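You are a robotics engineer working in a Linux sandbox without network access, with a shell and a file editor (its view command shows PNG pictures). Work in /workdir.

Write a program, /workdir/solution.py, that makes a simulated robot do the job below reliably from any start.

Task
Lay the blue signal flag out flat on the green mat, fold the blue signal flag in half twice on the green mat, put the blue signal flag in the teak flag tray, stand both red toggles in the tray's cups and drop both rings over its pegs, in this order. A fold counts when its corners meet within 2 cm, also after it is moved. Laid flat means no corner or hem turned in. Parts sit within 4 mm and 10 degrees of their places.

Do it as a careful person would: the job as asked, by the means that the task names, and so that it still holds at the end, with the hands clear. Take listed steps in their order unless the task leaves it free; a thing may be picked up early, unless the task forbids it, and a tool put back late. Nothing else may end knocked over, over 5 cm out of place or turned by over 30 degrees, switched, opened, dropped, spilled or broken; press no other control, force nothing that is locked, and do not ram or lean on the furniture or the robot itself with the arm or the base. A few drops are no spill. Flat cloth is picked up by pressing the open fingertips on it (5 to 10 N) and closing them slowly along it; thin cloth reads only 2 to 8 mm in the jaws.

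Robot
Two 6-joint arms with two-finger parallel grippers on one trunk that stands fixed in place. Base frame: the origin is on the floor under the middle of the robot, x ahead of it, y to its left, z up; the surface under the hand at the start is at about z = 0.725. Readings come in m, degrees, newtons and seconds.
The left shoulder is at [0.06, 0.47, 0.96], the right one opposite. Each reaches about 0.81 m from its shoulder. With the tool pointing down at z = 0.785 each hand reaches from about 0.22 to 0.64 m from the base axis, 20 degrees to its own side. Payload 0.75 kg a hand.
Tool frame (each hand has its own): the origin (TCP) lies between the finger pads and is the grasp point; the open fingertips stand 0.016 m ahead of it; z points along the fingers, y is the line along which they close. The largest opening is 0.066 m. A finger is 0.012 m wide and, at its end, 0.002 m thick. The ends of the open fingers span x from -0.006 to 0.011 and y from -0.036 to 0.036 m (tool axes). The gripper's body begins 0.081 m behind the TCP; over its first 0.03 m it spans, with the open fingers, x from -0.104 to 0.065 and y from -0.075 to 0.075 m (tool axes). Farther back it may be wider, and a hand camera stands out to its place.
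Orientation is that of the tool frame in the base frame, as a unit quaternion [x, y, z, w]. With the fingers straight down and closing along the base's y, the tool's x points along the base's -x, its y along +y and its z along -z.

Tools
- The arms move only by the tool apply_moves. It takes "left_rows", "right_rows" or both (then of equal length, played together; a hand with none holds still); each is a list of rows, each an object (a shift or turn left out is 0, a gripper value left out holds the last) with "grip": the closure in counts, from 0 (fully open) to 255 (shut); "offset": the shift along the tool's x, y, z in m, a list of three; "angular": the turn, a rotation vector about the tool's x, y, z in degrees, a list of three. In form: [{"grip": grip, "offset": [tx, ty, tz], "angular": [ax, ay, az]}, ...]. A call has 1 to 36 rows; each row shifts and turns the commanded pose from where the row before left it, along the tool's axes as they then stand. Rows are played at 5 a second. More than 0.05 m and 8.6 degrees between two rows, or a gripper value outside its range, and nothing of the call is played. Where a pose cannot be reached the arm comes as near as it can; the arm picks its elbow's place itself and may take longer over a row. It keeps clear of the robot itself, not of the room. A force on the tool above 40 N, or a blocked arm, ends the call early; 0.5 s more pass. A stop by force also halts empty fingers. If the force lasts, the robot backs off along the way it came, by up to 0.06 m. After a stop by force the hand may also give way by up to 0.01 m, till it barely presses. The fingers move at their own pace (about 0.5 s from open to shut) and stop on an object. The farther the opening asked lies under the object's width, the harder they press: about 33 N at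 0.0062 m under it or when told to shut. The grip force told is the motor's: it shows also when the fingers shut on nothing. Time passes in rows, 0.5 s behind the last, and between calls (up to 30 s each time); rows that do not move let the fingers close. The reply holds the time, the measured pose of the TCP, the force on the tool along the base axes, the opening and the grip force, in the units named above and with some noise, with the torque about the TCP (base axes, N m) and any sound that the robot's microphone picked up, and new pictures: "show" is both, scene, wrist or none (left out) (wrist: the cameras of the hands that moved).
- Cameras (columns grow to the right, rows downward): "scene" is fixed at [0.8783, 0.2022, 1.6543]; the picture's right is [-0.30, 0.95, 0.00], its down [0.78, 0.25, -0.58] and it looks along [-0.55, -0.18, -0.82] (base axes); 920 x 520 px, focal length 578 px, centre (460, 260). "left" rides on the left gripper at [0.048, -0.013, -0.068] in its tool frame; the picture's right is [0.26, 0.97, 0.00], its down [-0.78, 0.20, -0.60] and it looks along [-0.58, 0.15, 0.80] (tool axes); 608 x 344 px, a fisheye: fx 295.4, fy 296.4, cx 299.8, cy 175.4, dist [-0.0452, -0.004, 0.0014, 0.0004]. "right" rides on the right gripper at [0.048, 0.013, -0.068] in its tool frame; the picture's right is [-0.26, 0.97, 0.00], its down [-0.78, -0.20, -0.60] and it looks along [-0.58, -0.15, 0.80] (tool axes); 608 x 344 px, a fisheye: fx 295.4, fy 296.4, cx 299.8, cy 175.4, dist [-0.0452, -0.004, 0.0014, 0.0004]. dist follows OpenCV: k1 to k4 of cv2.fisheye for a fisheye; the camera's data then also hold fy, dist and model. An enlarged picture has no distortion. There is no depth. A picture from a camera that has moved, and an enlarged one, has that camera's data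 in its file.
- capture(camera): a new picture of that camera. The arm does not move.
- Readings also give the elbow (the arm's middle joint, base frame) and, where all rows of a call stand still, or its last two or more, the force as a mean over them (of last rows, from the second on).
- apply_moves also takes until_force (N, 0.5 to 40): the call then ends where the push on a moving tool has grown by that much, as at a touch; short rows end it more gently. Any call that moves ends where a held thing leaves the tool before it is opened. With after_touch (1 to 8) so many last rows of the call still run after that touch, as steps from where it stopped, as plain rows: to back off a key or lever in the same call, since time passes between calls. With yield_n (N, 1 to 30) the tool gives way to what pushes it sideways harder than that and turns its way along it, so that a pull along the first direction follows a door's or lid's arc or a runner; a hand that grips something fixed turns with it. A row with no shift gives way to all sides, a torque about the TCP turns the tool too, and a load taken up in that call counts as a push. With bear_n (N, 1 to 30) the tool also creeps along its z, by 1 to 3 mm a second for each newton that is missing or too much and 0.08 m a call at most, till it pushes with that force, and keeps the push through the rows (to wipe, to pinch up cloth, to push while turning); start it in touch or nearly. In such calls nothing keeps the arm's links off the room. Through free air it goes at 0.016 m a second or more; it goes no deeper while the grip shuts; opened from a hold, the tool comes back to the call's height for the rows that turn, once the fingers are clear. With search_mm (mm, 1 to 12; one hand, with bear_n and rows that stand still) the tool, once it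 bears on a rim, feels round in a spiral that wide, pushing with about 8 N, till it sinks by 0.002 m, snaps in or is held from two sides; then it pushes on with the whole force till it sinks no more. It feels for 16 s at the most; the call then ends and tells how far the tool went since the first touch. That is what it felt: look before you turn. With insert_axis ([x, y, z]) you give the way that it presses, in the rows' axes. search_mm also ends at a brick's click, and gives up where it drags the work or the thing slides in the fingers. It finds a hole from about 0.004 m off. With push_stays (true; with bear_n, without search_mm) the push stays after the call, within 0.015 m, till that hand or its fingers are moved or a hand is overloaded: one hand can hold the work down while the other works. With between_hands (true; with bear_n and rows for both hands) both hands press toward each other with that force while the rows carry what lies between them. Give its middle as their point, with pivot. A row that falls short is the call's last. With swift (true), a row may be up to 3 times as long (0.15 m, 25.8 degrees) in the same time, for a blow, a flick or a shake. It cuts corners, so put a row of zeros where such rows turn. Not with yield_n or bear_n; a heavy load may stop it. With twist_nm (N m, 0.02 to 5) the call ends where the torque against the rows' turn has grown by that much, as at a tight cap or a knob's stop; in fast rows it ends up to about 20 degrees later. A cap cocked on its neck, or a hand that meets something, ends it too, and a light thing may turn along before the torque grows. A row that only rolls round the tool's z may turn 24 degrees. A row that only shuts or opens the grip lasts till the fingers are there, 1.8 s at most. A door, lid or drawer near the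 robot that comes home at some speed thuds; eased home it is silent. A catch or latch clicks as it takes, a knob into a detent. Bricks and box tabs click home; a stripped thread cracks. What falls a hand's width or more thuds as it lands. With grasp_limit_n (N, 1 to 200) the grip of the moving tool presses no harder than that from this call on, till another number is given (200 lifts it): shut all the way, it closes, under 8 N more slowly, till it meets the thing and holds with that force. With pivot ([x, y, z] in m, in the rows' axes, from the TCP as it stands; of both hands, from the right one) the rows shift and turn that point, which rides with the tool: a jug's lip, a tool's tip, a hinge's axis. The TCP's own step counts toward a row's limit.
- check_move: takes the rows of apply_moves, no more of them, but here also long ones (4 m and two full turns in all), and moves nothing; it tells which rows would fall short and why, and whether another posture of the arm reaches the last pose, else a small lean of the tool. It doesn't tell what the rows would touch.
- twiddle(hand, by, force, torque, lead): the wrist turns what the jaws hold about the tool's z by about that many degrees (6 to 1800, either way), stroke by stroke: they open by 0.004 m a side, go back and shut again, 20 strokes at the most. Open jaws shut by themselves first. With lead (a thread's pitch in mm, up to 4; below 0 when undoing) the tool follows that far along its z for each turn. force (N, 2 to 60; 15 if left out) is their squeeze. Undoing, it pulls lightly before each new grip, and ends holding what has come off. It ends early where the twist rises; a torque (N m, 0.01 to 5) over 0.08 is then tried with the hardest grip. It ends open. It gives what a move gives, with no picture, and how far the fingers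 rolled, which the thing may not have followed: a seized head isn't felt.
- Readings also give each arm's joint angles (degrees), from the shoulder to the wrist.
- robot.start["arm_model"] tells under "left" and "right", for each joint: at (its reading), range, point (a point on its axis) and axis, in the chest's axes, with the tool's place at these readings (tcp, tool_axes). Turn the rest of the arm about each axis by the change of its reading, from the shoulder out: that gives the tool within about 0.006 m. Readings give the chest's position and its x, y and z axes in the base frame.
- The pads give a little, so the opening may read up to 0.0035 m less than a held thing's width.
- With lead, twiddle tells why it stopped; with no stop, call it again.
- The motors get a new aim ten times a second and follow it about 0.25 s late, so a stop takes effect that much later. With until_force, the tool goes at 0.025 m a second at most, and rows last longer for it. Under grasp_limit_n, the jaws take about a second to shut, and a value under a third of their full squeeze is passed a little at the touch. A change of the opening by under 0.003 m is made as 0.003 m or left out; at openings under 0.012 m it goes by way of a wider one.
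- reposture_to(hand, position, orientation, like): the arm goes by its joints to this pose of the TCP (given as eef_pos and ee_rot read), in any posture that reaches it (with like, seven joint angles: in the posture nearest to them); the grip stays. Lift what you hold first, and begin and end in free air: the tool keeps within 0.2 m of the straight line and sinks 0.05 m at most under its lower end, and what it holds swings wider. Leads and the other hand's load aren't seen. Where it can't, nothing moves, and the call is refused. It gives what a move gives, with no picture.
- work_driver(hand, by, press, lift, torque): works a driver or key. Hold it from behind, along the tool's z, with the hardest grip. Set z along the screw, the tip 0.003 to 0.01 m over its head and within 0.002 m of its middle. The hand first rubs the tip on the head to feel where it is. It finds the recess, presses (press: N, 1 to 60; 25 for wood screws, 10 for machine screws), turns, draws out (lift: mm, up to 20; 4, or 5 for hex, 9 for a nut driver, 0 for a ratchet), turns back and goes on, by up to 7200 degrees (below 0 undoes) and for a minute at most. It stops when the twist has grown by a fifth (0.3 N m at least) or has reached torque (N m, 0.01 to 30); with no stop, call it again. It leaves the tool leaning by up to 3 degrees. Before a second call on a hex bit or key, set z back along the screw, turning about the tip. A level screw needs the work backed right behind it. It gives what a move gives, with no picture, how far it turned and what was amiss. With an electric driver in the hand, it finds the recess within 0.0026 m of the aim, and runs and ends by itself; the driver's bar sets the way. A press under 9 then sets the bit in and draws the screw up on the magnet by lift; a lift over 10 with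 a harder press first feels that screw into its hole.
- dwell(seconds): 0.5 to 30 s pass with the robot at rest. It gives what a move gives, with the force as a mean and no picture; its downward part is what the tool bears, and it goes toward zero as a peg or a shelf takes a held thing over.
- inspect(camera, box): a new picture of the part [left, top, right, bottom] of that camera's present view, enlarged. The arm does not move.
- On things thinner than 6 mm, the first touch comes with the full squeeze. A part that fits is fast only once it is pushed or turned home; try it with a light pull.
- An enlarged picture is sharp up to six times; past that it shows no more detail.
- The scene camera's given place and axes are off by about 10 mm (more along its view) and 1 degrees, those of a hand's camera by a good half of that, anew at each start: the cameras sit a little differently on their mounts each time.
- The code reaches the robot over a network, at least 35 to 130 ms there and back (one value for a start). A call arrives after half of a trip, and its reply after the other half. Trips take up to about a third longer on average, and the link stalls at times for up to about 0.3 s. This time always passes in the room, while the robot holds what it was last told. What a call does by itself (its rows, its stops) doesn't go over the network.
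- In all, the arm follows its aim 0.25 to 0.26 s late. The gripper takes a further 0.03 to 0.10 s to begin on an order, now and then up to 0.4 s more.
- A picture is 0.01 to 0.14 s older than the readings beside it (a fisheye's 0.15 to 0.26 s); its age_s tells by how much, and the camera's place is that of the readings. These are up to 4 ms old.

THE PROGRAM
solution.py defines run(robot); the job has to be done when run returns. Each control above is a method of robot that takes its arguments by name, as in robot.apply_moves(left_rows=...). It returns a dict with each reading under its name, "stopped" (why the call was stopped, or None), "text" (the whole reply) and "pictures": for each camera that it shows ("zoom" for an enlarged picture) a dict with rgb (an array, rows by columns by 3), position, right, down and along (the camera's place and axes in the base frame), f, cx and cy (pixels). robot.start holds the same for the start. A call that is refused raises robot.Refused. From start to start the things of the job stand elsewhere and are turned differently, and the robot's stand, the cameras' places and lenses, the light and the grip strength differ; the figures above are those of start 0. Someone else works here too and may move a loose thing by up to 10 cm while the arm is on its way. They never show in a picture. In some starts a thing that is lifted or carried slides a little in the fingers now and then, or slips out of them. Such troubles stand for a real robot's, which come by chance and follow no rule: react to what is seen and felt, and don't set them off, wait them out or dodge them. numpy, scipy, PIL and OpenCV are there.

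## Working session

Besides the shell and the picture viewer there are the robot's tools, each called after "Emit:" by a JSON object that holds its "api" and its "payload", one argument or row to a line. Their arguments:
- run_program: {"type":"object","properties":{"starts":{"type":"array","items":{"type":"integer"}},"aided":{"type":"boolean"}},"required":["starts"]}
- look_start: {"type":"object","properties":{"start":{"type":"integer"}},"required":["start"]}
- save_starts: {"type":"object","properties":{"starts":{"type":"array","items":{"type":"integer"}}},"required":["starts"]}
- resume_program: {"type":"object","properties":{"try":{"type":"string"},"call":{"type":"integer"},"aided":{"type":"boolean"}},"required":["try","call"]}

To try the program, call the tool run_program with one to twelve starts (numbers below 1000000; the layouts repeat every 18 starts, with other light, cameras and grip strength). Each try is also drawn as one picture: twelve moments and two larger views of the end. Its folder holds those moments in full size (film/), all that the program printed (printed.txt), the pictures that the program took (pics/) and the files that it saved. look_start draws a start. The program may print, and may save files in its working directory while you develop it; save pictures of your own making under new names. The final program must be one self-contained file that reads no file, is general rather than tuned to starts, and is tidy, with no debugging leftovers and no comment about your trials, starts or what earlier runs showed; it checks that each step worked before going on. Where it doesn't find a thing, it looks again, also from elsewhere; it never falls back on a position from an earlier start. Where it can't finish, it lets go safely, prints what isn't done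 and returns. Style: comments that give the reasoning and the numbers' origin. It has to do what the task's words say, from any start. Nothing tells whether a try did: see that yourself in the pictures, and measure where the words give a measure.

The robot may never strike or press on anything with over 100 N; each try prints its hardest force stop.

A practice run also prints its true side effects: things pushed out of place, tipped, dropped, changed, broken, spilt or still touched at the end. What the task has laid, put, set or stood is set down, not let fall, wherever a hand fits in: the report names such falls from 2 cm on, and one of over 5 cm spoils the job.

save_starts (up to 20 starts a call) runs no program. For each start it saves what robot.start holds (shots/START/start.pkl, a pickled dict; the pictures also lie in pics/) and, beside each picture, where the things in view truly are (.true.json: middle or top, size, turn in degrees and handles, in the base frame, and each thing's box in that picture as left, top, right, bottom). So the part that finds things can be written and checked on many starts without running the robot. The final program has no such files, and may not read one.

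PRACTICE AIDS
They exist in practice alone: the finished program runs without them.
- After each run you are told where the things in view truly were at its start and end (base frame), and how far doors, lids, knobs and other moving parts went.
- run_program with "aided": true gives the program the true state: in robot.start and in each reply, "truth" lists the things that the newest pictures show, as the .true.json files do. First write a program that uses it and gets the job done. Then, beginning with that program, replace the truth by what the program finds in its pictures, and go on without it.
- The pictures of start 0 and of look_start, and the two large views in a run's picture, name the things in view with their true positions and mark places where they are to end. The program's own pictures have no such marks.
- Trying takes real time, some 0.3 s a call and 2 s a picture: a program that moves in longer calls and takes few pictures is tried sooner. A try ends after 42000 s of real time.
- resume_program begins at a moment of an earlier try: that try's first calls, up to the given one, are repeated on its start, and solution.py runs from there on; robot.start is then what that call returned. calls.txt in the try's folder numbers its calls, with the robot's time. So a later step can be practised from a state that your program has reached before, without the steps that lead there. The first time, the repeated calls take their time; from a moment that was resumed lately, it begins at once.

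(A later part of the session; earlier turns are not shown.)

```bash
cd /workdir; for s in 216 217 218 219 220 221 222 223 224 228 230 232; do echo "== $s"; grep -E "^(mode|P FOLD1|Q |bundle|aim2)" runs/044_start$s/log.txt | cut -c1-220; done
```

```text
== 216
mode old faster
P FOLD1   t56 L short/in/z [4, 6] [3, 12] R [2, 0] [0, 1] at [446, 191] [445, -188] 0.46 0.743
Q hang    t83 MAX 75 H 71 at [445,-36] [[0,5,30],[-28,3,29],[22,-39,66],[5,30,48]] top 0.942 w65.8 w1.8 
Q FOLD2   t92 MAX 83 H 83 at [432,22] [[-6,16,6],[-34,8,0],[40,-30,2],[0,5,12]] top 0.764 w65.8 w14.3 
Q seen    t98 MAX 83 H 83 at [432,22] [[-6,16,6],[-34,8,0],[40,-30,2],[0,5,12]] top 0.764 w65.8 w66.1 
Q scooped t109 MAX 82 H 82 at [432,4] [[-5,16,6],[-33,7,0],[40,-30,2],[-2,6,11]] top 0.768 w65.8 w2.4 
Q in      t115 MAX 84 H 84 at [443,-355] [[-14,11,12],[-33,-6,7],[51,-7,7],[-3,2,19]] top 0.782 w65.8 w2.1 
Q seen    t120 MAX 84 H 84 at [443,-355] [[-14,12,12],[-33,-7,8],[51,-8,7],[-5,3,19]] top 0.772 w65.8 w66.1 
== 217
mode fast faster
P FOLD1   t60 L short/in/z [10, 9] [2, 13] R [6, 0] [0, 0] at [453, 181] [444, -198] 0.47 0.74
Q hang    t89 MAX 66 H 65 at [425,-32] [[-4,8,26],[-8,4,34],[17,-37,52],[-4,25,48]] top 0.947 w66.1 w1.7 
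Q FOLD2   t102 MAX 43 H 43 at [448,11] [[-7,15,7],[-9,8,3],[21,-17,1],[-5,-5,13]] top 0.758 w66.1 w15.4 
Q seen    t108 MAX 43 H 43 at [448,11] [[-7,15,7],[-9,8,4],[21,-17,1],[-5,-5,13]] top 0.758 w66.1 w66.1 
Q scooped t120 MAX 48 H 48 at [445,3] [[-7,16,5],[-8,6,1],[23,-22,1],[-8,-1,13]] top 0.761 w66.1 w2.0 
Q in      t126 MAX 42 H 41 at [569,-376] [[-4,13,16],[-6,5,11],[21,-20,8],[-12,2,21]] top 0.77 w66.1 w2.0 
Q seen    t132 MAX 43 H 42 at [569,-375] [[-4,14,14],[-6,5,9],[21,-21,7],[-12,3,20]] top 0.765 w66.1 w65.8 
== 218
mode old fast
P FOLD1   t58 L short/in/z [6, 5] [3, 11] R [4, -1] [0, 0] at [455, 211] [447, -167] 0.48 0.74
Q hang    t92 MAX 57 H 56 at [427,-10] [[4,12,21],[-17,-2,24],[8,-34,44],[6,22,36]] top 0.937 w1.8 w66.0 
Q FOLD2   t102 MAX 52 H 52 at [438,118] [[6,11,4],[-24,8,1],[18,-23,1],[1,3,12]] top 0.764 w15.0 w66.0 
Q seen    t107 MAX 52 H 52 at [438,118] [[6,11,4],[-24,8,1],[18,-23,1],[1,3,12]] top 0.764 w15.0 w66.0 
Q scooped t117 MAX 54 H 54 at [432,113] [[4,13,3],[-24,5,0],[21,-24,1],[-1,5,13]] top 0.768 w15.0 w2.0 
Q in      t124 MAX 51 H 51 at [537,-374] [[9,9,10],[-22,12,6],[12,-26,7],[1,4,18]] top 0.776 w15.0 w2.0 
Q seen    t130 MAX 51 H 51 at [537,-374] [[9,9,10],[-22,13,6],[12,-26,7],[2,5,17]] top 0.773 w15.0 w65.5 
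== 219
mode fast faster
P FOLD1   t59 L short/in/z [3, 7] [4, 12] R [6, -5] [0, 0] at [457, 173] [450, -202] 0.48 0.742
Q hang    t102 MAX 76 H 75 at [456,-55] [[-6,7,38],[8,-11,51],[3,-36,49],[-5,39,58]] top 0.938 w66.0 w1.9 
Q FOLD2   t115 MAX 24 H 19 at [451,4] [[-5,8,9],[8,-6,0],[6,-2,0],[-10,1,15]] top 0.757 w66.0 w14.6 
Q seen    t121 MAX 24 H 19 at [451,4] [[-5,8,9],[8,-6,0],[6,-2,0],[-10,1,15]] top 0.757 w66.0 w65.7 
Q scooped t132 MAX 27 H 24 at [446,-6] [[-6,9,6],[10,-8,0],[8,-5,0],[-12,4,13]] top 0.754 w66.0 w1.9 
Q in      t138 MAX 27 H 23 at [496,-402] [[-2,8,14],[8,-10,6],[5,-3,6],[-10,4,21]] top 0.764 w66.0 w1.9 
Q seen    t143 MAX 28 H 23 at [496,-403] [[-2,8,13],[8,-11,6],[4,-3,6],[-10,4,21]] top 0.761 w66.0 w66.0 
== 220
mode old faster
P FOLD1   t65 L short/in/z [5, 6] [3, 14] R [1, 0] [0, 1] at [447, 173] [451, -205] 0.46 0.745
Q hang    t93 MAX 61 H 61 at [448,-49] [[-6,5,36],[5,3,41],[14,-31,48],[-12,24,45]] top 0.939 w66.0 w2.2 
Q FOLD2   t103 MAX 30 H 25 at [464,8] [[-3,4,7],[4,-1,4],[10,-7,0],[-13,3,16]] top 0.752 w66.0 w14.5 
Q seen    t109 MAX 30 H 25 at [464,8] [[-3,4,7],[4,-1,4],[10,-7,0],[-13,3,16]] top 0.752 w66.0 w66.0 
Q scooped t120 MAX 31 H 27 at [462,1] [[-2,5,6],[5,-1,3],[11,-6,0],[-14,3,15]] top 0.756 w66.0 w2.5 
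Q in      t125 MAX 29 H 24 at [494,-364] [[-3,4,14],[7,-2,11],[9,-4,6],[-14,2,22]] top 0.767 w66.0 w2.2 
Q seen    t131 MAX 29 H 24 at [494,-364] [[-3,4,14],[7,-2,11],[9,-4,6],[-14,2,22]] top 0.761 w66.0 w66.0 
== 221
mode fast fast
P FOLD1   t70 L short/in/z [1, 9] [3, 17] R [0, -1] [0, 1] at [450, 176] [446, -203] 0.47 0.742
Q hang    t99 MAX 94 H 92 at [440,-50] [[5,4,41],[-25,9,32],[17,-52,66],[2,39,50]] top 0.94 w65.9 w1.9 
Q FOLD2   t108 MAX 86 H 86 at [434,17] [[-8,14,4],[-36,13,1],[40,-28,3],[3,2,11]] top 0.758 w65.9 w14.7 
Q seen    t114 MAX 86 H 86 at [434,17] [[-8,14,4],[-36,13,1],[40,-28,3],[3,2,11]] top 0.758 w65.9 w65.7 
Q scooped t126 MAX 85 H 84 at [441,10] [[-5,13,4],[-33,13,2],[39,-31,11],[-1,5,14]] top 0.766 w65.9 w2.1 
Q in      t131 MAX 90 H 90 at [443,-347] [[-9,11,10],[-36,7,9],[49,-23,8],[-3,4,19]] top 0.772 w65.9 w2.1 
Q seen    t136 MAX 90 H 90 at [443,-347] [[-9,12,10],[-36,7,9],[49,-23,8],[-3,5,19]] top 0.771 w65.9 w65.7 
== 222
mode old faster
P FOLD1   t57 L short/in/z [3, 9] [3, 17] R [2, -1] [0, 0] at [451, 179] [446, -200] 0.46 0.747
Q hang    t85 MAX 84 H 82 at [448,-51] [[-10,7,36],[4,7,60],[10,-47,73],[-4,34,55]] top 0.945 w65.7 w1.9 
Q FOLD2   t97 MAX 39 H 39 at [457,6] [[-4,18,2],[-2,-4,0],[11,-18,0],[-4,3,18]] top 0.756 w65.7 w15.2 
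Q seen    t103 MAX 39 H 39 at [457,6] [[-4,18,2],[-2,-4,0],[11,-18,0],[-4,3,18]] top 0.756 w65.7 w66.1 
Q scooped t117 MAX 43 H 43 at [444,-1] [[-6,18,2],[-1,-6,0],[15,-18,1],[-9,6,16]] top 0.768 w65.7 w2.3 
Q in      t123 MAX 39 H 39 at [505,-418] [[1,18,9],[-2,-7,7],[9,-20,7],[-7,11,24]] top 0.769 w65.7 w2.3 
Q seen    t128 MAX 39 H 39 at [505,-417] [[0,18,9],[-2,-7,7],[9,-20,7],[-7,10,24]] top 0.765 w65.7 w66.1 
== 223
mode fast faster
P FOLD1   t58 L short/in/z [2, 8] [3, 13] R [7, -2] [0, 0] at [446, 207] [450, -171] 0.45 0.743
Q hang    t85 MAX 80 H 78 at [436,0] [[-24,2,25],[15,4,59],[28,-35,67],[-18,28,48]] top 0.948 w1.8 w66.0 
Q FOLD2   t99 MAX 64 H 64 at [451,94] [[-20,21,2],[14,-7,5],[28,-22,1],[-20,8,15]] top 0.758 w15.4 w66.0 
Q seen    t104 MAX 64 H 64 at [451,94] [[-20,21,2],[14,-7,5],[28,-22,1],[-20,8,15]] top 0.758 w15.4 w66.0 
Q scooped t115 MAX 73 H 73 at [448,77] [[-20,27,2],[14,-12,4],[29,-27,2],[-21,11,17]] top 0.766 w15.4 w2.2 
Q in      t121 MAX 59 H 59 at [518,-304] [[-23,16,8],[18,-9,8],[30,-12,7],[-26,5,22]] top 0.776 w15.4 w2.0 
Q seen    t127 MAX 60 H 59 at [517,-304] [[-22,15,8],[19,-9,8],[30,-12,7],[-26,5,21]] top 0.772 w15.4 w66.0 
== 224
mode old fast
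P FOLD1   t64 L short/in/z [13, 4] [3, 14] R [7, 2] [0, 1] at [452, 178] [451, -200] 0.47 0.742
Q hang    t94 MAX 54 H 54 at [446,-32] [[4,8,36],[0,1,41],[5,-31,50],[-8,21,45]] top 0.943 w65.5 w2.5 
Q FOLD2   t102 MAX 33 H 30 at [463,1] [[4,8,4],[3,0,1],[8,-15,0],[-14,6,15]] top 0.754 w65.5 w14.5 
Q seen    t108 MAX 33 H 30 at [463,1] [[4,8,4],[3,0,1],[8,-15,0],[-14,6,14]] top 0.754 w65.5 w66.0 
Q scooped t123 MAX 33 H 30 at [463,-12] [[4,9,4],[3,-2,0],[9,-14,0],[-14,6,12]] top 0.763 w65.5 w2.7 
Q in      t129 MAX 31 H 28 at [538,-409] [[6,7,10],[2,-3,7],[4,-12,6],[-14,9,19]] top 0.772 w65.5 w2.7 
Q seen    t134 MAX 31 H 28 at [538,-409] [[6,7,10],[2,-3,7],[4,-12,6],[-14,9,19]] top 0.767 w65.5 w66.0 
== 228
mode fast faster
P FOLD1   t66 L short/in/z [6, 7] [3, 12] R [8, 0] [0, 0] at [445, 267] [447, -113] 0.45 0.739
Q hang    t94 MAX 55 H 52 at [447,54] [[-6,2,33],[4,-1,45],[15,-22,60],[-13,22,43]] top 0.938 w2.2 w65.6 
Q FOLD2   t108 MAX 50 H 50 at [475,143] [[-5,16,4],[-1,2,0],[19,-28,1],[-12,9,13]] top 0.755 w14.8 w65.6 
Q seen    t113 MAX 50 H 50 at [475,143] [[-5,16,4],[-1,2,0],[19,-28,1],[-12,9,13]] top 0.755 w14.8 w65.6 
Q scooped t124 MAX 53 H 53 at [484,123] [[-3,18,4],[-1,2,0],[15,-32,3],[-12,13,13]] top 0.754 w14.8 w2.4 
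Q in      t131 MAX 49 H 47 at [478,-284] [[-8,13,11],[-1,1,6],[23,-22,7],[-14,7,20]] top 0.781 w14.8 w2.4 
Q seen    t136 MAX 50 H 48 at [477,-283] [[-8,13,11],[-1,1,6],[23,-22,7],[-15,7,20]] top 0.766 w14.8 w66.0 
== 230
mode old faster
P FOLD1   t62 L short/in/z [2, 5] [3, 12] R [2, -1] [0, 0] at [453, 130] [447, -248] 0.46 0.743
Q hang    t90 MAX 129 H 101 at [422,-90] [[-28,20,0],[-34,-41,0],[62,-14,80],[1,36,45]] top 0.946 w65.6 w1.8 
Q FOLD2   t99 MAX 130 H 130 at [440,-15] [[-44,25,2],[-26,-20,0],[73,-32,4],[-3,27,9]] top 0.769 w65.6 w15.5 
Q seen    t105 MAX 130 H 130 at [440,-15] [[-44,25,2],[-26,-20,0],[73,-32,4],[-3,27,9]] top 0.769 w65.6 w65.8 
Q scooped t117 MAX 123 H 123 at [439,-25] [[-40,27,0],[-28,-23,0],[68,-30,4],[-1,25,5]] top 0.762 w65.6 w1.9 
Q in      t123 MAX 173 H 173 at [489,-381] [[-70,24,14],[-46,-10,7],[98,-17,22],[19,2,10]] top 0.766 w65.6 w1.8 
Q seen    t128 MAX 169 H 169 at [490,-379] [[-64,25,13],[-49,-9,6],[98,-22,22],[15,6,9]] top 0.767 w65.6 w65.8 
== 232
mode fast fast
P FOLD1   t66 L short/in/z [3, 8] [3, 11] R [1, -1] [0, 0] at [447, 261] [447, -118] 0.45 0.741
Q hang    t93 MAX 100 H 97 at [444,38] [[-11,12,31],[2,9,45],[15,-58,73],[-6,37,51]] top 0.95 w1.8 w66.0 
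Q FOLD2   t103 MAX 84 H 83 at [438,167] [[-19,22,4],[-19,11,0],[40,-36,17],[-1,2,10]] top 0.751 w14.5 w66.0 
Q seen    t108 MAX 84 H 83 at [438,167] [[-19,22,4],[-19,11,0],[40,-36,17],[-1,2,10]] top 0.751 w14.5 w66.0 
Q scooped t120 MAX 88 H 88 at [421,162] [[-22,22,4],[-19,8,0],[47,-33,5],[-6,4,11]] top 0.757 w14.5 w2.1 
Q in      t126 MAX 89 H 89 at [389,-264] [[-31,6,11],[-20,-4,6],[57,-4,14],[-6,3,18]] top 0.77 w14.5 w2.1 
Q seen    t132 MAX 89 H 89 at [390,-264] [[-31,7,10],[-20,-4,6],[57,-4,14],[-7,2,18]] top 0.771 w14.5 w66.0 
```

```bash
cd /workdir; cat dev/devtools.py; cat src/40_touch.py
```

```text
import pickle, os, time, traceback
np.set_printoptions(suppress=True,linewidth=200,precision=4)
_f=open("log.txt","w")
def log(*a):
    _f.write(" ".join(str(i) for i in a)+"\n"); _f.flush()
def thing(r,name): return [t for t in r.get('truth',[]) if t['name']==name]
def logflag(rig,tag=''):
    f=thing(rig.reply,'blue signal flag')
    if f: f=f[0]; log('   flag',tag,f['own_corners'],'open',f['lies_open'],'top',f['top_z'])
    return f
def logarm(rig,tag,goals=None):
    for a in goals or rig.arms:
        log(f"{tag:9s}{a.name[0]} t{rig.reply['t']:.1f} tip",tips_of(a.pose).round(4),'err',((tips_of(a.pose)-tips_of(goals[a]))*1000).round(1) if goals else '','F',a.force,'w',a.width,rig.reply[a.name+'_grasp_force'],rig.reply['stopped'] or '')
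def save_cal(rig,mat,name='cal.pkl'):
    pickle.dump(dict(bal=[c.balance for c in [rig.scene]+rig.arms],fingers=[a.fingers for a in rig.arms],mat=mat.place,scene=rig.scene.mount,arms={a.name:(a.offsets,a.mount,a.command,a.grip) for a in rig.arms}),open(name,'wb'))
def load_cal(rig,name,cmd=False):
    d=pickle.load(open(name,'rb')); rig.scene.mount=d['scene']
    for c,b in zip([rig.scene]+rig.arms,d['bal']): c.balance=b
    for a,f in zip(rig.arms,d['fingers']): a.fingers=f
    for a in rig.arms:
        a.offsets,a.mount=d['arms'][a.name][:2]
        if cmd: a.command,a.grip=d['arms'][a.name][2:]
    return Mat(*d['mat'])

_n=[0]
def snap(rig,tag,c=(0.42,0.02),half=0.26,z=TABLE):
    P=rig.scene_view.pixels(np.array([[c[0]+a*half*0.8,c[1]+b*half,z] for a in(-1,1) for b in(-1,1)]))
    v=rig.look(rig.scene,np.r_[np.maximum(P.min(0),0),np.minimum(P.max(0),[919,519])])
    keep(v,tag); return v
def keep(v,tag):
    _n[0]+=1; cv2.imwrite(f's{_n[0]:02d}_{tag}.jpg',np.clip(v.rgb[...,::-1],0,255).astype(np.uint8))
START=int(os.getcwd().split('start')[-1].split('_')[0])
VIEWS=[]; DEV=dict(off=np.zeros(2))
def pack(v): return dict(rgb=np.clip(v.rgb,0,255).astype(np.uint8),focal=v.focal,centre=v.centre,dist=v.dist,pose=v.pose,who=v.owner.name,tool=getattr(v.owner,'pose',None),width=getattr(v.owner,'width',None))
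def mm(x): return (np.asarray(x)*1000).round().astype(int).tolist()
def truth(rig,name='blue signal flag'):
    if rig.reply.get('truth'): DEV['truth']=rig.reply['truth']
    return [t for t in DEV.get('truth',[]) if t['name']==name]
def true_corners(rig):
    f=truth(rig); return np.array(f[0]['own_corners'])+np.r_[DEV['off'],0] if f else None
def dbg(kind,*a):
    if kind=='log': return log('  ',*a)
    if kind=='reach':
        e=np.linalg.norm(tips_of(a[0].chain(a[2])[0])-tips_of(a[1]))
        if e>0.002: log('   UNREACHED',a[0].name,mm(e),mm(tips_of(a[1])),np.degrees(a[2]).round())
        return
    rig=a[0]; t=f"t{rig.reply['t']:.0f}"
    if kind=='state':
        C=true_corners(rig); s=''
        if C is not None:
            f=truth(rig)[0]; D=np.linalg.norm(C[:,None]-C,axis=2)*1000
            s=f"C {mm(C-UP*TABLE)} d03 {D[0,3]:.0f} d12 {D[1,2]:.0f} MAX {D.max():.0f} open {f['lies_open']} top {f['top_z']}".replace(', ',',')
        log(f"S {a[1]:8s}",t,*[f"{x.name[0]}{mm(tips_of(x.pose)-UP*TABLE)}w{x.width*1000:.1f}".replace(', ',',') for x in a[2]],s,(rig.reply['stopped'] or '')[:50])
    elif kind=='stroke': log('     stroke',*[f"{x.name[0]} {np.degrees(np.arcsin(x.pose[2,1])-a[2][x]):.2f} z{(tips_of(x.pose)[2]-TABLE)*1000:.1f} F{x.force[2]:.0f} w{x.width*1000:.1f} |" for x in a[1]],(rig.reply['stopped'] or '')[:50])
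    elif kind=='keep':
        truth(rig)
        for v in a[2:]: keep(v,a[1]+v.owner.name[0]); VIEWS.append((a[1],pack(v),DEV.get('truth'),DEV['off']))
    elif kind=='zoom': dbg('keep',rig,a[1],rig.look(a[2],(120,0,480,220)))
    elif kind=='wrist': dbg('keep',rig,a[1],rig.look(a[2]))
    elif kind=='corners':
        C=true_corners(rig)
        log('   V',a[1],*[None if c is None else mm((c.point-(0 if C is None else C[i]))[:2]) for i,c in enumerate(a[2])])
    elif kind=='upper':
        C=true_corners(rig); arm,c,g=a[1:]; i=0 if c.inward[1]<0 else 1
        log('   V upper',arm.name[0],None if g is None else mm(g),'' if C is None else f"true {mm([(C[3-i]-c.point)@c.along,(C[3-i]-c.point)@c.inward])} corner err {mm((c.point-C[i])[:2])}")
    elif kind=='tray':
        T=truth(rig,'teak flag tray'); log('   V tray',t,mm(a[1].place[:2]),round(a[1].yaw,1),'' if not T else f"err {mm(a[1].place[:2]-T[0]['centre'][:2]-DEV['off'])} {a[1].yaw-T[0]['yaw']-90:.1f}")
    elif kind=='arm': x=a[2]; log(f"   A {a[1]:8s}",t,x.name[0],((tips_of(x.pose)-UP*TABLE)*1000).round(1),f"w{x.width*1000:.1f}",'F',x.force,(rig.reply['stopped'] or '')[:60],*a[3:])
    elif kind=='goal': x=a[2]; log(f"   G {a[1]:8s}",t,x.name[0],'off',((tips_of(x.pose)-tips_of(a[3]))*1000).round(1),'rot',round(np.degrees(np.linalg.norm(rotvec(x.pose[:3,:3].T@a[3][:3,:3]))),1),'F',x.force,(rig.reply['stopped'] or '')[:60])
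    elif kind=='part':
        dbg('keep',rig,a[1],a[3]); p=a[2]; T=truth(rig,'flag toggle')+truth(rig,'halyard ring'); s=''
        if p and T:
            q=min(T,key=lambda q:np.linalg.norm(q['centre']-p.centre)); s=f"err {((p.centre-q['centre']-np.r_[DEV['off'],0])*1000).round(1)} {q['name'][-6:]} tilt {q['tilt']}"
        log('   P',a[1],t,*([p.NAME,mm(p.centre-TABLE*UP),f'tilt {p.tilt:.0f}'] if p else ['NONE']),s)
    elif kind in globals(): globals()[kind](*a)
def begin(robot):
    """fresh start or resumed try"""
    path=f'/workdir/dev/cal/{START}.pkl'
    if robot.start['t']>1:
        s0=pickle.load(open('/workdir/shots/0/start.pkl','rb'))
        for k in ('arm_model','chest axes','chest position'): robot.start.setdefault(k,s0[k])
    rig=Rig(robot)
    if os.path.exists(path) and (robot.start['t']>1 or DEV.get('cached',True)):
        mat=load_cal(rig,path)
        for x in rig.arms: x.grip=255*(1-x.width/JAW)
    else:
        mat=calibrate(rig); save_cal(rig,mat)
    import json
    T=json.load(open(f'/workdir/shots/{START%18}/pics/000_scene.true.json'))['things']
    DEV['off']=mat.place[:2]-[t for t in T if t['name']=='green mat'][0]['top'][:2]
    return rig,mat
def guarded(f):
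    def run(robot):
        try: f(robot)
        except Trouble as e: log('TROUBLE',e); print('TROUBLE',e)
        except Exception: log(traceback.format_exc()); print('CRASH')
        finally: pickle.dump(VIEWS,open('views.pkl','wb'))
    return run
def fresh(rig):
    if not rig.reply.get('truth'):
        r=rig.robot.capture(camera='scene')
        if r.get('truth'): DEV['truth']=r['truth']
    return true_corners(rig)
def aim(rig,goals): log('   aim',*[f"{a.name[0]}{((tips_of(a.pose)-tips_of(T))*1000).round(1)}" for a,T in goals.items()])
def pinched(rig):
    C=fresh(rig)
    if C is not None: log('PINCH',*[f"{a.name[0]} w{a.width*1000:.1f} d {mm([tips_of(a.pose)[0]-C[i,0], C[3-i,0]-tips_of(a.pose)[0]])}" for i,a in enumerate(rig.arms)])
def aim2(rig,arm,T):
    C=true_corners(rig); log('   aim2',arm.name[0],((tips_of(arm.pose)-tips_of(T))*1000).round(1),round(wrapped(bearing(arm.pose[:3,1])-bearing(T[:3,1])),1),*([] if C is None else ['vs truth y',mm(tips_of(arm.pose)[1]-C[:,1].mean()),'yaw',round(wrapped(bearing(arm.pose[:3,1])-bearing(C[0]+C[3]-C[1]-C[2])),1)]))
def pairs(rig, tag):
    C=fresh(rig)
    if C is None: return
    f = truth(rig)[0]
    log(f"P {tag:7s} t{rig.reply['t']:.0f} L short/in/z", mm([C[0,0]-C[3,0], C[0,1]-C[3,1]]), mm(C[[0,3],2]-TABLE), 'R', mm([C[1,0]-C[2,0], C[2,1]-C[1,1]]), mm(C[[1,2],2]-TABLE), 'at', mm(C[0,:2]), mm(C[1,:2]), f['lies_open'], f['top_z'])
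def shape(rig, tag):
    C=fresh(rig)
    if C is None: return
    f = truth(rig)[0]; D = np.linalg.norm(C[:, None] - C, axis=2) * 1000; H=np.linalg.norm((C[:, None] - C)[...,:2], axis=2) * 1000; m = C.mean(0) * [1, 1, 0] + TABLE * UP
    log(f"Q {tag:7s} t{rig.reply['t']:.0f} MAX {D.max():.0f} H {H.max():.0f} at {mm(m[:2])} {mm(C - m)} top {f['top_z']}".replace(', ', ','), *[f"w{a.width*1000:.1f}" for a in rig.arms], (rig.reply['stopped'] or '')[:60])
ORDER=[216,217,218,219,220,221,222,223,224,228,230,232]
# ---------------------------------------------------------------- handling cloth

def tilted(R, way, degrees):
    """Tool axes turned so that the top of the hand leans the given way."""
    return turn(np.cross(UP, way) * np.radians(degrees)) @ R


def rolled(T, angle):
    """The pose with the line between its fingertips so many radians off level."""
    axis = unit(np.cross(T[:3, 1], UP))
    return tips_at(tips_of(T), turn(axis * (angle - np.arcsin(T[2, 1]))) @ T[:3, :3])


def resting(T):
    """The pose raised so that the lowest edge of leaning fingertips is where their middle was."""
    return shifted(T, -UP * min(x * T[2, 0] for x in (-0.0035, 0.0085)))


def press(rig, goals, force, openings, clear):
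    """Set the fingertips down on their goals, aiming from so far above, and bear on them."""
    goals = {arm: resting(T) for arm, T in goals.items()}
    rig.move(lifted(goals, clear + 0.02), 0.2, jaws=openings)
    rig.home_in(goals, (clear + 0.008, clear))
    rig.move(lifted(goals, 0.0005), 0.04, free=False)
    bear(rig, list(goals), force)


def bear(rig, arms, force):
    """Push straight down until each hand feels this force."""
    asked = {arm: force for arm in arms}
    for _ in range(4):
        rig.run({arm: [arm.joints] * 2 for arm in arms}, rest=1,
                push={arm: -UP * f for arm, f in asked.items()})
        # On the way down the joints' friction adds about 2 N to the reading.
        felt = {arm: arm.force[2] - 2.0 for arm in arms}
        if all(-0.2 < f / force - 1 < 0.7 for f in felt.values()):
            return
        asked = {arm: np.clip(asked[arm] + 0.5 * (force - felt[arm]), 0.6 * force, 1.6 * force)
                 for arm in arms}


def let_up(rig, arms):
    """Take the push off first, so that the fingertips rise without plucking at the cloth."""
    rig.run({arm: [arm.joints] * 2 for arm in arms}, push={arm: -UP for arm in arms})
    rig.move({arm: [shifted(arm.pose, UP * h) for h in (0.004, 0.008, 0.035)] for arm in arms}, 0.1)


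def levelling(arm, slope):
    """The command that gives the line between the fingertips this slope, by the wrist alone."""
    T, axes, _ = arm.chain(arm.joints + arm.offsets)
    step = np.linalg.solve(axes[3:].T, (slope - np.arcsin(T[2, 1])) * unit(np.cross(T[:3, 1], UP)))
    lead = step + STICTION[3:] * np.clip(step / 0.003, -1, 1)
    return np.r_[arm.command[:3], (arm.joints + arm.bend(arm.joints, arm.push))[3:] + lead]


def stroke(rig, goals, force, stages):
    """Slide the bearing fingertips through stages of openings; each stage lists those of its rows.

    Half a degree of slope would lift one fingertip off the cloth, so it is
    corrected between the stages.
    """
    slopes = {arm: np.arcsin(T[2, 1]) for arm, T in goals.items()}
    for stage in zip(*(stages[arm] for arm in goals)):
        for _ in range(3):
            reply = rig.play({arm: [levelling(arm, slopes[arm])] * len(stage[0]) for arm in goals},
                             {arm: 255 * (1 - np.array(w) / JAW) for arm, w in zip(goals, stage)})
            dbg('stroke', rig, goals, slopes)
            if not reply["stopped"]:
                break
            # Cloth that creeps under the pads can read as a slip, which ends the call and the push.
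            for arm in goals:
                arm.push = np.zeros(3)
            stage = [w[-1:] for w in stage]
            bear(rig, list(goals), force)


def pinch(rig, goals, force, opening):
    """Shut the bearing fingers slowly; a ridge of cloth rises between them."""
    stages = [[opening], [opening - 0.006], [opening - 0.013], [opening / 2 - 0.0025], [0, 0]]
    stroke(rig, goals, force, {arm: stages for arm in goals})


def gather(rig, arm, goal, force, opening):
    """Shut the bearing fingers while the right one stays put; so both layers rise in the ridge."""
    start, way = tips_of(arm.pose), unit(goal[:3, 1] * [1, 1, 0]) * -np.sign(goal[1, 1])
    stroke(rig, {arm: goal}, force, {arm: [[opening]]})
    for width in (opening - 0.007, opening - 0.016, opening - 0.03, 0.016, 0.0):
        tips = at(start + way * (opening - max(width, 0.003)) / 2, tips_of(arm.pose)[2])
        if rig.move({arm: tips_at(tips, goal[:3, :3])}, 0.02, push={arm: force * (0.15 * way - UP)},
                    jaws={arm: width})["stopped"]:
            arm.push = np.zeros(3)
            bear(rig, [arm], force)
        stroke(rig, {arm: goal}, force, {arm: [[width]]})


def has_cloth(arms):
    """Empty jaws read no opening at all, a ridge of this cloth 1.5 mm and more."""
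    return all(arm.width > 0.0006 for arm in arms)


def dipped(T, way, dip, opening):
    """The pose with the fingertip on the given side lower than the other one by dip."""
    return rolled(T, -dip / opening * np.sign(T[:3, 1] @ way))


def drag(rig, goals, force, speed=0.05):
    """Slide the bearing fingertips to new places; the cloth goes with them."""
    ways = {arm: (tips_of(T) - tips_of(arm.pose)) * [1, 1, 0] for arm, T in goals.items()}
    # The cloth's friction on the mat is about half of the push.
    push = {arm: force * (0.5 * d / (np.linalg.norm(d) + 0.004) - UP) for arm, d in ways.items()}
    rig.move({arm: tips_at(at(tips_of(T), tips_of(arm.pose)[2]), T[:3, :3])
              for arm, T in goals.items()}, speed, push=push)
```

```bash
cd /workdir; ls -lt --time-style=+%d_%H:%M dev/*.py | awk '{print $6,$7,$5}' | head -120 | column -c 200; ls runs | sed 's/_start.*//' | uniq -c | tr '\n' ' '; grep -il page dev/*.py
```

```text
      1 002       4 003       6 004       1 005      12 006      12 007       3 008      12 009      12 010      12 011      12 012      12 013      12 014      12 015      12 016      12 017       1 018       1 019      12 020      12 021       1 022       1 023       1 024       1 025       1 026      12 027      12 029      12 030      12 031      12 032      12 033      12 034      12 035      12 036      12 037      12 038      12 039      12 040       4 041       3 042       4 043      12 044 bash: column: command not found
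```

```bash
cd /workdir; cat src/00_head.py; cat src/20_arm.py; cat src/60_flag.py
```

```text
"""Spread and fold the signal flag, stow it in the tray, then stow toggles and rings."""
import itertools

import cv2
import numpy as np
from scipy import ndimage
from scipy.optimize import least_squares
from scipy.spatial.transform import Rotation

TABLE = 0.725                      # height of the table top, from the job sheet
MAT = np.array([0.38, 0.46])       # the green mat, measured: depth and width
TIP = 0.016                        # the fingertips stand this far ahead of the TCP
JAW = 0.066                        # largest opening
UP = np.array([0.0, 0.0, 1.0])


class Trouble(Exception):
    """A step did not work and the program has no further way to try it."""
# ---------------------------------------------------------------- arms and cameras

HAND = 0.2      # from the wrist's centre to the TCP, as in the arm model
# How far each joint trails its command through friction, measured in free air.
STICTION = np.radians([0.2, 1.0, 0.5, 0.25, 0.42, 0.35])
# The torque per radian of lead, from how far the hand gives under a known push.
STIFFNESS = np.array([200.0, 200.0, 170.0, 30.0, 45.0, 30.0])


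class SceneCamera:
    name = "scene"

    def __init__(self):
        self.mount, self.balance = np.zeros(6), np.ones(3)

    def camera_pose(self, told, joints):
        return told @ nudge(self.mount)


class Arm:
    """One arm: its kinematics, its calibration and the pose last commanded.

    The readings come from the motors, so the true pose is that of joints which
    stand off by small constant angles. All callers work in true poses.
    """

    def __init__(self, name, start):
        self.name, self.side = name, 1 if name == "left" else -1
        model = start["arm_model"][name]
        self.real = [j for j, axis in enumerate(model["axis"]) if np.any(axis)]
        chest = frame(np.array(start["chest axes"]).T, start["chest position"])
        self.axes = unit(np.array(model["axis"])[self.real] @ chest[:3, :3].T)
        self.points = apply(chest, np.array(model["point"])[self.real])
        self.zero = np.radians(model["at"])[self.real]
        self.limits = np.radians(model["range"])[self.real]
        u, _, v = np.linalg.svd(np.array(model["tool_axes"]).T)
        self.home = chest @ frame(u @ v, model["tcp"])
        self.shoulder = self.points[1]
        self.offsets, self.mount, self.balance = np.zeros(6), np.zeros(6), np.ones(3)
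        self.joints = self.zero
        self.read(start)
        self.command, self.grip, self.push = self.joints, 0.0, np.zeros(3)

    def read(self, reply):
        def get(key):
            return reply[f"{self.name}_{key}"]
        self.told = frame(Rotation.from_quat(get("ee_rot")).as_matrix(), get("eef_pos"))
        # The pose is read more finely than the joint angles, so these are refined from it.
        self.joints = self.solve(self.told, np.radians(get("joint angles"))[self.real])[0]
        self.width, self.force = get("grip_width"), np.array(get("ft_force"))

    def chain(self, q):
        """Tool pose, joint axes and a point on each axis at the joint angles q."""
        T, axes, points = np.eye(4), [], []
        for axis, point, angle in zip(self.axes, self.points, q - self.zero):
            axes.append(T[:3, :3] @ axis)
            points.append(T[:3, :3] @ point + T[:3, 3])
            R = turn(axis * angle)
            T = T @ frame(R, point - R @ point)
        return T @ self.home, np.array(axes), np.array(points)

    def solve(self, goal, q=None):
        """Joint angles for a tool pose by damped Newton steps, and whether they reach it."""
        q = np.array(self.joints if q is None else q)
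        for _ in range(60):
            T, axes, points = self.chain(q)
            # The hand's length weighs turns against shifts.
            miss = np.r_[goal[:3, 3] - T[:3, 3], HAND * rotvec(goal[:3, :3] @ T[:3, :3].T)]
            if np.linalg.norm(miss) < 5e-5:
                return q, True
            J = np.c_[np.cross(axes, T[:3, 3] - points), HAND * axes].T
            step = np.linalg.solve(J.T @ J + 1e-5 * np.eye(6), J.T @ miss)
            q = np.clip(q + step * min(1, 0.3 / np.abs(step).max()), *self.limits.T)
        return q, False

    def posture(self, goal):
        """The usual joint angles (elbow up, wrist bent down) for a pose, or None."""
        azimuth = self.outward(goal[:3, 3] - HAND * goal[:3, 2])
        roll = wrapped(bearing(goal[:3, 1]) - 90 - azimuth)
        for guess in (roll, roll - 360 * np.sign(roll)):
            q, reached = self.solve(goal, np.radians([-self.side * azimuth, 20, 100, 0, 60,
                                                      self.side * np.clip(guess, -170, 170)]))
            if reached and q[4] > 0:
                return q
        return None

    def error(self, q):
        """What turns a pose as read at the joint angles q into the true one."""
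        return self.chain(q + self.offsets)[0] @ inverse(self.chain(q)[0])

    def camera_pose(self, told, joints):
        return self.error(joints) @ told @ nudge(self.mount)

    @property
    def pose(self):
        return self.chain(self.joints + self.offsets)[0]

    def outward(self, point):
        return bearing(np.asarray(point)[:2] - self.shoulder[:2])

    def stretch(self, goal):
        """Distance from shoulder to wrist; the arm is straight at 0.606 m."""
        return np.linalg.norm(goal[:3, 3] - HAND * goal[:3, 2] - self.shoulder)

    def line(self, goals, counts):
        """Joint angles (as read) along straight lines through true poses."""
        q, last, track = self.joints + self.offsets, self.pose, []
        for goal, n in zip(goals, counts):
            for i in range(n):
                q = self.solve(between(last, goal, (i + 1) / n), q)[0]
                track.append(q - self.offsets)
            dbg('reach', self, goal, q)
            last = goal
        return track

    def bend(self, q, force):
        """The lead of each joint that makes the fingertips push with this force."""
        T, axes, points = self.chain(q)
        return np.cross(axes, tips_of(T) - points) @ force / STIFFNESS

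    def commands(self, track, push):
        """Joint commands for a track: each joint is led by as much as friction holds it back.

        The push of the fingertips changes to the new one over the first rows.
        """
        lead = self.command - self.joints - self.bend(self.joints, self.push)
        last, out = self.joints, []
        for i, q in enumerate(track):
            lead = np.clip(lead + 6 * (q - last), -STICTION, STICTION)
            share = min(1, (i + 1) / min(len(track), 3))
            out.append(q + lead + self.bend(q, self.push + share * (push - self.push)))
            last = q
        self.push = push
        return out

    def reckon(self, track):
        """Correct the command, which the robot does not report, after a move in free air.

        Pressing and stops shift it, but a joint that has just moved trails it by its stiction.
        """
        first = max(len(track) - 4, 0)
        asked, went = track[-1] - track[first], self.joints - track[first]
        moving = (np.abs(asked) > 1.5 * STICTION) | (first == 0) & (went * np.sign(asked) > 0.002)
        lead = np.clip(self.command - self.joints, -STICTION, STICTION)
        self.command = self.joints + np.where(moving, np.sign(asked) * STICTION, lead)


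class Rig:
    """Both arms and the three cameras behind the robot's calls."""

    def __init__(self, robot):
        self.robot = robot
        self.left, self.right = self.arms = [Arm(n, robot.start) for n in ("left", "right")]
        self.scene = SceneCamera()
        self.reply = robot.start

    def look(self, camera, box=None):
        if box is None:
            picture = self.robot.capture(camera=camera.name)["pictures"][camera.name]
        else:
            box = [int(round(b)) for b in box]
            picture = self.robot.inspect(camera=camera.name, box=box)["pictures"]["zoom"]
        return View(picture, camera, getattr(camera, "joints", None))

    def play(self, commands, grips=None, **options):
        """Send each arm through its list of joint commands, one row each."""
        rows = {arm: [] for arm in commands}
        for k in range(len(next(iter(commands.values())))):
            ends = {arm: (arm.chain(arm.command)[0], arm.chain(c[k])[0]) for arm, c in commands.items()}
            # A row may shift by 0.05 m and turn by 8.6 degrees; swift ones by three times that.
            scale = 3 if options.get("swift") else 1
            n = max(count_rows(A, B, 0.049 * scale, 0.148 * scale) for A, B in ends.values())
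            for arm, (A, B) in ends.items():
                arm.command = commands[arm][k]
                for i in range(n):
                    step = inverse(between(A, B, i / n)) @ between(A, B, (i + 1) / n)
                    rows[arm].append({"offset": step[:3, 3].round(6).tolist(),
                                      "angular": np.degrees(rotvec(step[:3, :3])).round(4).tolist()})
                    if grips and arm in grips:
                        arm.grip = rows[arm][-1]["grip"] = float(np.clip(grips[arm][k], 0, 255))
        for first in range(0, len(rows[arm]), 36):
            part = {a.name + "_rows": r[first:first + 36] for a, r in rows.items()}
            self.reply = self.robot.apply_moves(**part, **options)
            for arm in self.arms:
                arm.read(self.reply)
            if self.reply["stopped"]:
                dbg('log', 'STOP', self.reply['t'], self.reply['stopped'][:70])
                for arm in commands:
                    arm.command = arm.joints
                break
        return self.reply

    def run(self, tracks, rest=0, free=True, jaws=None, push=None, **options):
        """Follow joint tracks, while the jaws go evenly to the given openings."""
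        count = len(next(iter(tracks.values())))
        grips = {arm: np.linspace(arm.grip, 255 * (1 - width / JAW), count + 1)[1:]
                 for arm, width in (jaws or {}).items()}
        commands = {arm: arm.commands(track, push[arm] if push else np.zeros(3))
                    for arm, track in tracks.items()}
        starts = {arm: arm.joints for arm in tracks}
        reply = self.play({arm: c + c[-1:] * rest for arm, c in commands.items()},
                          {arm: np.r_[g, [g[-1]] * rest] for arm, g in grips.items()}, **options)
        if free and not push and not reply["stopped"] and "bear_n" not in options:
            for arm, track in tracks.items():
                arm.reckon([starts[arm]] + track)
        return reply

    def move(self, paths, speed=0.15, **options):
        """Move on straight lines through true poses, the arms in step; speed is in m/s."""
        paths = {arm: p if isinstance(p, list) else [p] for arm, p in paths.items()}
        counts = np.max([[count_rows(A, B, speed / 5, 0.13) for A, B in zip([arm.pose] + p, p)]
                         for arm, p in paths.items()], axis=0)
        return self.run({arm: arm.line(p, counts) for arm, p in paths.items()}, **options)

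    def travel(self, goals, height=0.08, **options):
        """Go up till all of each hand is so far above the table, across, and down to the goals."""
        def raised(T):
            lowest = min(apply(T, BODY_POINTS)[:, 2].min(), tips_of(T)[2] - 0.033 * abs(T[2, 1]))
            return shifted(T, UP * max(0.0, TABLE + height - lowest))
        ways = {arm: [arm.pose, raised(arm.pose), raised(goal), goal] for arm, goal in goals.items()}
        postures = {arm: arm.posture(way[2]) for arm, way in ways.items()}
        if any(q is None for q in postures.values()):
            raise Trouble("a place is out of reach")
        tracks = {arm: [arm.joints] for arm in goals}
        for leg in range(3):
            count = max(count_rows(way[leg], way[leg + 1], 0.046, 0.135) for way in ways.values())
            if all(np.allclose(way[leg], way[leg + 1], atol=0.004) for way in ways.values()) and leg != 1:
                continue
            for arm, way in ways.items():
                q = first = tracks[arm][-1] + arm.offsets
                for share in np.arange(1, count + 1) / count:
                    T = between(way[leg], way[leg + 1], share)
                    if leg == 1:
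                        # The joints choose the way round, so that none of them meets its stop.
                        q = first + share * (postures[arm] - first)
                        T[:3, :3] = arm.chain(q)[0][:3, :3]
                        T[0, 3] += max(0.0, 0.015 - platform_gap(T))
                    q = arm.solve(T, q)[0]
                    tracks[arm].append(q - arm.offsets)
        return self.run({arm: track[1:] for arm, track in tracks.items()}, **options)

    def peer(self, goals, height=0.08, **options):
        """Travel to these poses and return what each hand's camera sees there."""
        # The pictures are up to 0.26 s old, so the hands rest a moment first.
        reply = self.travel(goals, height, rest=2, show="wrist", **options)
        return {arm: View(reply["pictures"][arm.name], arm, arm.joints) for arm in goals}

    def close_up(self, camera, view, points):
        """An enlarged picture round these points; view is the camera's present whole picture."""
        pixels, size = view.pixels(np.array(points)), np.array(view.rgb.shape[1::-1])
        low, high = np.clip(pixels.min(0), 0, size - 50), np.clip(pixels.max(0), 50, size)
        return self.look(camera, np.r_[low, np.maximum(high, low + 50)])

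    def home_in(self, goals, heights, force=10.0):
        """Come down over the goals by these heights; tells whether the way was free.

        Each step makes up for the last one's miss. Joints that keep turning one way
        are not held up by their stiction, so three steps end within about 1 mm.
        """
        for height in heights:
            reply = self.move(lifted(goals, height), 0.07)
            if reply["stopped"] or any(arm.force[2] > force for arm in goals):
                return False
        return True

    def hold(self, arms, rows, jaws=None, **options):
        """Stand still for so many rows, while the jaws go to the given openings."""
        grips = {arm: np.linspace(arm.grip, 255 * (1 - width / JAW), rows + 1)[1:]
                 for arm, width in (jaws or {}).items()}
        return self.play({arm: [arm.command] * rows for arm in arms}, grips, **options)


def count_rows(A, B, shift, twist):
    """How many rows lead from one pose to another within these steps."""
    return int(np.ceil(max(np.linalg.norm(B[:3, 3] - A[:3, 3]) / shift,
                           np.linalg.norm(rotvec(A[:3, :3].T @ B[:3, :3])) / twist, 1)))
# ---------------------------------------------------------------- spreading the flag

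AHEAD, LEFT = np.array([1.0, 0.0, 0.0]), np.array([0.0, 1.0, 0.0])
TUNE = dict()


def choose_place(rig, mat):
    """Where to spread the flag, as (near hem, middle line): on the mat and clear of the board."""
    things = wooden_things(rig.look(rig.scene))
    board = [part[:, 1].min() for part in things if part[:, 1].min() > mat.place[1]]
    clutter = min(board, default=mat.place[1] + MAT[1] / 2) - 0.012
    room = (MAT - FLAG) / 2 - 0.008
    # Both hands reach best near the robot's middle line.
    middle = min(np.clip(0.0, mat.place[1] - room[1], mat.place[1] + room[1]), clutter - FLAG[1] / 2)
    near = mat.place[0] - FLAG[0] / 2
    return np.array([np.clip(0.27, near - room[0], near + room[0]), max(middle, mat.place[1] - room[1])])


def view_sides(rig, corners):
    """Each hand's picture of its side of the flag."""
    hems = {rig.left: (corners[0], corners[3]), rig.right: (corners[1], corners[2])}

    def poses(apart):
        return {arm: lookout(arm, (a.spot(0.02, 0.05) + b.spot(0, 0.05)) / 2 + apart * arm.side * LEFT,
                             0.28, -arm.side * 100) for arm, (a, b) in hems.items()}
    # Over a flag that is bunched up, the two hands would meet.
    apart = first_good(np.arange(0, 0.16, 0.01), lambda apart: hand_gap(*poses(apart).values()) > 0.03)
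    return rig.peer(poses(apart), jaws={arm: JAW for arm in hems})


def shortfalls(corners):
    """How much shorter than the flag's own its left, near, right and far hems measure."""
    points = np.array([corner.point for corner in corners])
    return np.tile(FLAG, 2) - np.linalg.norm(points - np.roll(points, 1, 0), axis=1)


def survey(rig, mat, corners):
    """Look at the flag from both sides: its outermost points, or its corners if it lies flat."""
    views = view_sides(rig, corners)
    dbg('keep', rig, 'sides', *views.values())
    middle = np.mean([c.point for c in corners], axis=0)
    borders = {arm: Border(view, middle + LEFT * arm.side * 0.13, np.array([0.24, 0.16]), 0.001, mat)
               for arm, view in views.items()}
    sides = [rig.left, rig.right, rig.right, rig.left]
    tips = [borders[arm].extreme(way) for arm, way in zip(sides, DIAGONALS)]
    if any(tip is None for tip in tips):
        return None, False
    outer = corners_from(tips)
    # Off the mat the white strip is not told from the table, hence the wide search.
    exact = [corner.seen(views[arm], 0.04, (0.14, 0.08)) for corner, arm in zip(outer, sides)]
    dbg('corners', rig, 'outer', outer)
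    dbg('corners', rig, 'exact', exact)
    # A corner that is turned in would leave a gap; one that only curls up moves 12 mm at most.
    whole = all(corner is None or np.linalg.norm(tip - corner.point) < 0.016 or not mat.covers(corner.point, 0.006)
                for tip, corner in zip(tips, exact))
    best = corners_from([tip if corner is None else corner.point for tip, corner in zip(tips, exact)])
    if whole and np.all(np.abs(shortfalls(best)) < [0.012, 0.02, 0.012, 0.02]):
        return best, True
    return outer, False


def spread(rig, corners, place, station):
    """Press on both side hems and draw them to where they belong.

    The station counts from the near corners, or back from the far ones if it is negative.
    """
    force, goals, ends = 6.0, {}, {}
    pair = corners[:2] if station > 0 else corners[:1:-1]
    # On the left the finger has to stay on the white strip, clear of the pleats.
    for arm, corner, inset in zip(rig.arms, pair, (0.012, 0.02)):
        corner.inward = -arm.side * np.sign(station) * np.cross(UP, corner.along)
        goals[arm] = tips_at(corner.spot(abs(station), inset), attitude(bearing(corner.inward), 15))
    rig.travel(lifted(goals, 0.05), 0.05)
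    press(rig, goals, force, {arm: JAW for arm in goals}, 0.008)
    for arm, corner in zip(rig.arms, pair):
        inset = (tips_of(arm.pose) - corner.point) @ corner.inward
        # The hands run on by about 6 mm. Taut cloth would rise in a ridge between them.
        y = place[1] + arm.side * (FLAG[1] / 2 - 0.0095 - inset)
        ends[arm] = tips_at([place[0] + 0.004 + station % FLAG[0], y, TABLE], attitude(-arm.side * 90, 15))
    drag(rig, ends, force)
    let_up(rig, rig.arms)
    return corners_from([at(place + [FLAG[0] / 2, 0] + way[:2] * FLAG / 2, TABLE) for way in DIAGONALS])


def lay_flat(rig, mat, place):
    """Bring the flag to lie flat at the place, and return its corners."""
    corners = None
    for attempt in range(7):
        flat = False
        if corners:
            corners, flat = survey(rig, mat, corners)
        if not corners:
            rig.travel({arm: resting_place(arm) for arm in rig.arms})
            corners = rough_flag(rig, mat)
            if corners:
                corners, flat = survey(rig, mat, corners)
        dbg('state', rig, f'flat={flat}', [])
        if not corners:
            continue
        middle = np.mean([corner.point for corner in corners], axis=0)[:2]
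        if flat and np.abs(middle - place - [FLAG[0] / 2, 0]).max() < 0.02:
            return corners
        left, near, right, far = shortfalls(corners)
        if min(near, far) > 0.04 or flat:
            station = 0.135
        elif max(left, right) > 0.012:
            # A ruck across the flag comes out when the hem that lies farther off its place is drawn there.
            station = -0.05 if middle[0] < place[0] + FLAG[0] / 2 else 0.05
        else:
            station = 0.07 if near > far else -0.07
        dbg('log', 'station', station, mm(shortfalls(corners)))
        corners = spread(rig, corners, place, station)
    raise Trouble("the flag does not lie flat")
```

```bash
cd /workdir; ls -lt --time-style=+%d_%H:%M dev/*.py | awk '{printf "%s %s %s | ", $6,$7,$5}' | fold -w 220; echo; ls -ld --time-style=+%d_%H:%M runs/*start216 runs/*start0 runs/*start18 2>/dev/null | awk '{printf "%s %s | ", $6,$7}' | fold -w 220; grep -n "^FLAG" src/*.py
```

```text
29_16:12 dev/dry7.py 1241 | 29_16:12 dev/sol.py 88318 | 29_16:12 dev/f1.py 609 | 29_16:12 dev/devtools.py 7973 | 29_15:36 dev/p3.py 881 | 29_15:25 dev/tp.py 1019 | 29_15:19 dev/p2.py 1443 | 29_15:05 dev/p1.py 2643 | 29_1
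4:29 dev/dry6.py 1135 | 29_14:29 dev/z2.py 5939 | 29_13:48 dev/z1.py 3576 | 29_13:48 dev/zcommon.py 3824 | 29_13:47 dev/chain.py 1914 | 29_13:11 dev/y10.py 9011 | 29_12:44 dev/y9.py 6289 | 29_12:25 dev/y8.py 5111 | 29_11
:34 dev/y7.py 9939 | 29_11:05 dev/y6.py 8490 | 29_11:05 dev/ycommon.py 2729 | 29_10:11 dev/y5.py 7616 | 29_10:09 dev/y4_old.py 8545 | 29_09:23 dev/y4.py 8545 | 29_08:18 dev/lint.py 1222 | 29_08:06 dev/y3.py 10677 | 29_07
:25 dev/y2.py 10533 | 29_07:19 dev/t_cal.py 1608 | 29_07:12 dev/t_side.py 1018 | 29_06:29 dev/y1.py 811 | 29_06:27 dev/t_hair.py 1146 | 29_06:27 dev/t_corner.py 1079 | 29_06:26 dev/t_tray.py 1608 | 29_06:26 dev/build.py 
527 | 29_06:23 dev/meas.py 2518 | 29_05:36 dev/xc3.py 4714 | 29_05:36 dev/x18.py 180 | 29_05:07 dev/x17.py 3244 | 29_04:34 dev/x16.py 5673 | 29_04:29 dev/xc2.py 3731 | 29_03:46 dev/x15.py 9278 | 29_03:46 dev/xcommon.py 8
301 | 29_02:59 dev/x14.py 5506 | 29_02:00 dev/x13.py 6247 | 29_00:29 dev/x12.py 5335 | 28_23:54 dev/x11.py 4753 | 28_23:03 dev/x10.py 6514 | 28_23:03 dev/fake.py 2167 | 28_22:58 dev/an12.py 1916 | 28_22:04 dev/x9.py 3900
 | 28_21:41 dev/x8.py 5220 | 28_20:41 dev/x7.py 5748 | 28_20:37 dev/plan2.py 1043 | 28_20:35 dev/beam.py 811 | 28_20:05 dev/x6.py 8467 | 28_20:01 dev/col.py 717 | 28_19:57 dev/carve.py 1635 | 28_19:12 dev/x5.py 2128 | 28
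_19:10 dev/stiff2.py 1221 | 28_19:10 dev/layouts.py 1477 | 28_18:40 dev/x4.py 4916 | 28_18:15 dev/x3.py 5019 | 28_18:13 dev/stiff.py 1285 | 28_18:02 dev/x2.py 1634 | 28_18:01 dev/cal5.py 936 | 28_18:01 dev/cal3.py 953 | 
28_18:01 dev/replay.py 294 | 28_18:00 dev/cal4.py 1082 | 28_17:54 dev/x1.py 379 | 28_17:51 dev/cal2.py 2172 | 28_17:51 dev/cal1.py 1014 | 28_17:51 dev/vis.py 3434 | 28_17:50 dev/xlib.py 3272 | 28_17:42 dev/mont.py 924 | 
28_17:38 dev/sheet.py 687 | 
29_01:51 runs/002_start0 | 29_01:51 runs/003_start0 | 29_01:51 runs/004_start0 | 29_01:51 runs/005_start0 | 29_01:51 runs/006_start0 | 29_01:51 runs/006_start18 | 29_01:51 runs/007_start0 | 29_01:51 runs/007_start18 | 29
_01:51 runs/008_start0 | 29_01:51 runs/008_start18 | 29_01:51 runs/009_start0 | 29_01:51 runs/009_start18 | 29_01:51 runs/010_start0 | 29_01:51 runs/010_start18 | 29_01:52 runs/011_start0 | 29_01:52 runs/011_start18 | 29
_01:52 runs/012_start0 | 29_01:52 runs/012_start18 | 29_01:52 runs/013_start0 | 29_01:52 runs/013_start18 | 29_01:52 runs/014_start0 | 29_01:52 runs/014_start18 | 29_01:52 runs/015_start0 | 29_01:52 runs/015_start18 | 29
_02:44 runs/016_start0 | 29_02:42 runs/016_start18 | 29_03:28 runs/017_start0 | 29_03:26 runs/017_start18 | 29_03:42 runs/018_start0 | 29_03:44 runs/019_start18 | 29_04:12 runs/020_start0 | 29_04:08 runs/020_start18 | 29
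_05:00 runs/021_start0 | 29_04:56 runs/021_start18 | 29_06:56 runs/027_start216 | 29_07:26 runs/029_start216 | 29_08:32 runs/030_start216 | 29_09:49 runs/031_start216 | 29_10:52 runs/032_start216 | 29_11:19 runs/033_star
t216 | 29_11:57 runs/034_start216 | 29_12:42 runs/035_start216 | 29_13:02 runs/036_start216 | 29_13:36 runs/037_start216 | 29_14:19 runs/038_start216 | 29_15:00 runs/039_start216 | 29_15:09 runs/040_start216 | 29_15:18 r
uns/041_start216 | 29_15:22 runs/042_start216 | 29_15:53 runs/043_start216 | 29_16:35 runs/044_start216 | src/45_flag_sight.py:3:FLAG = np.array([0.300, 0.378])    # depth and width of the spread flag, measured
```

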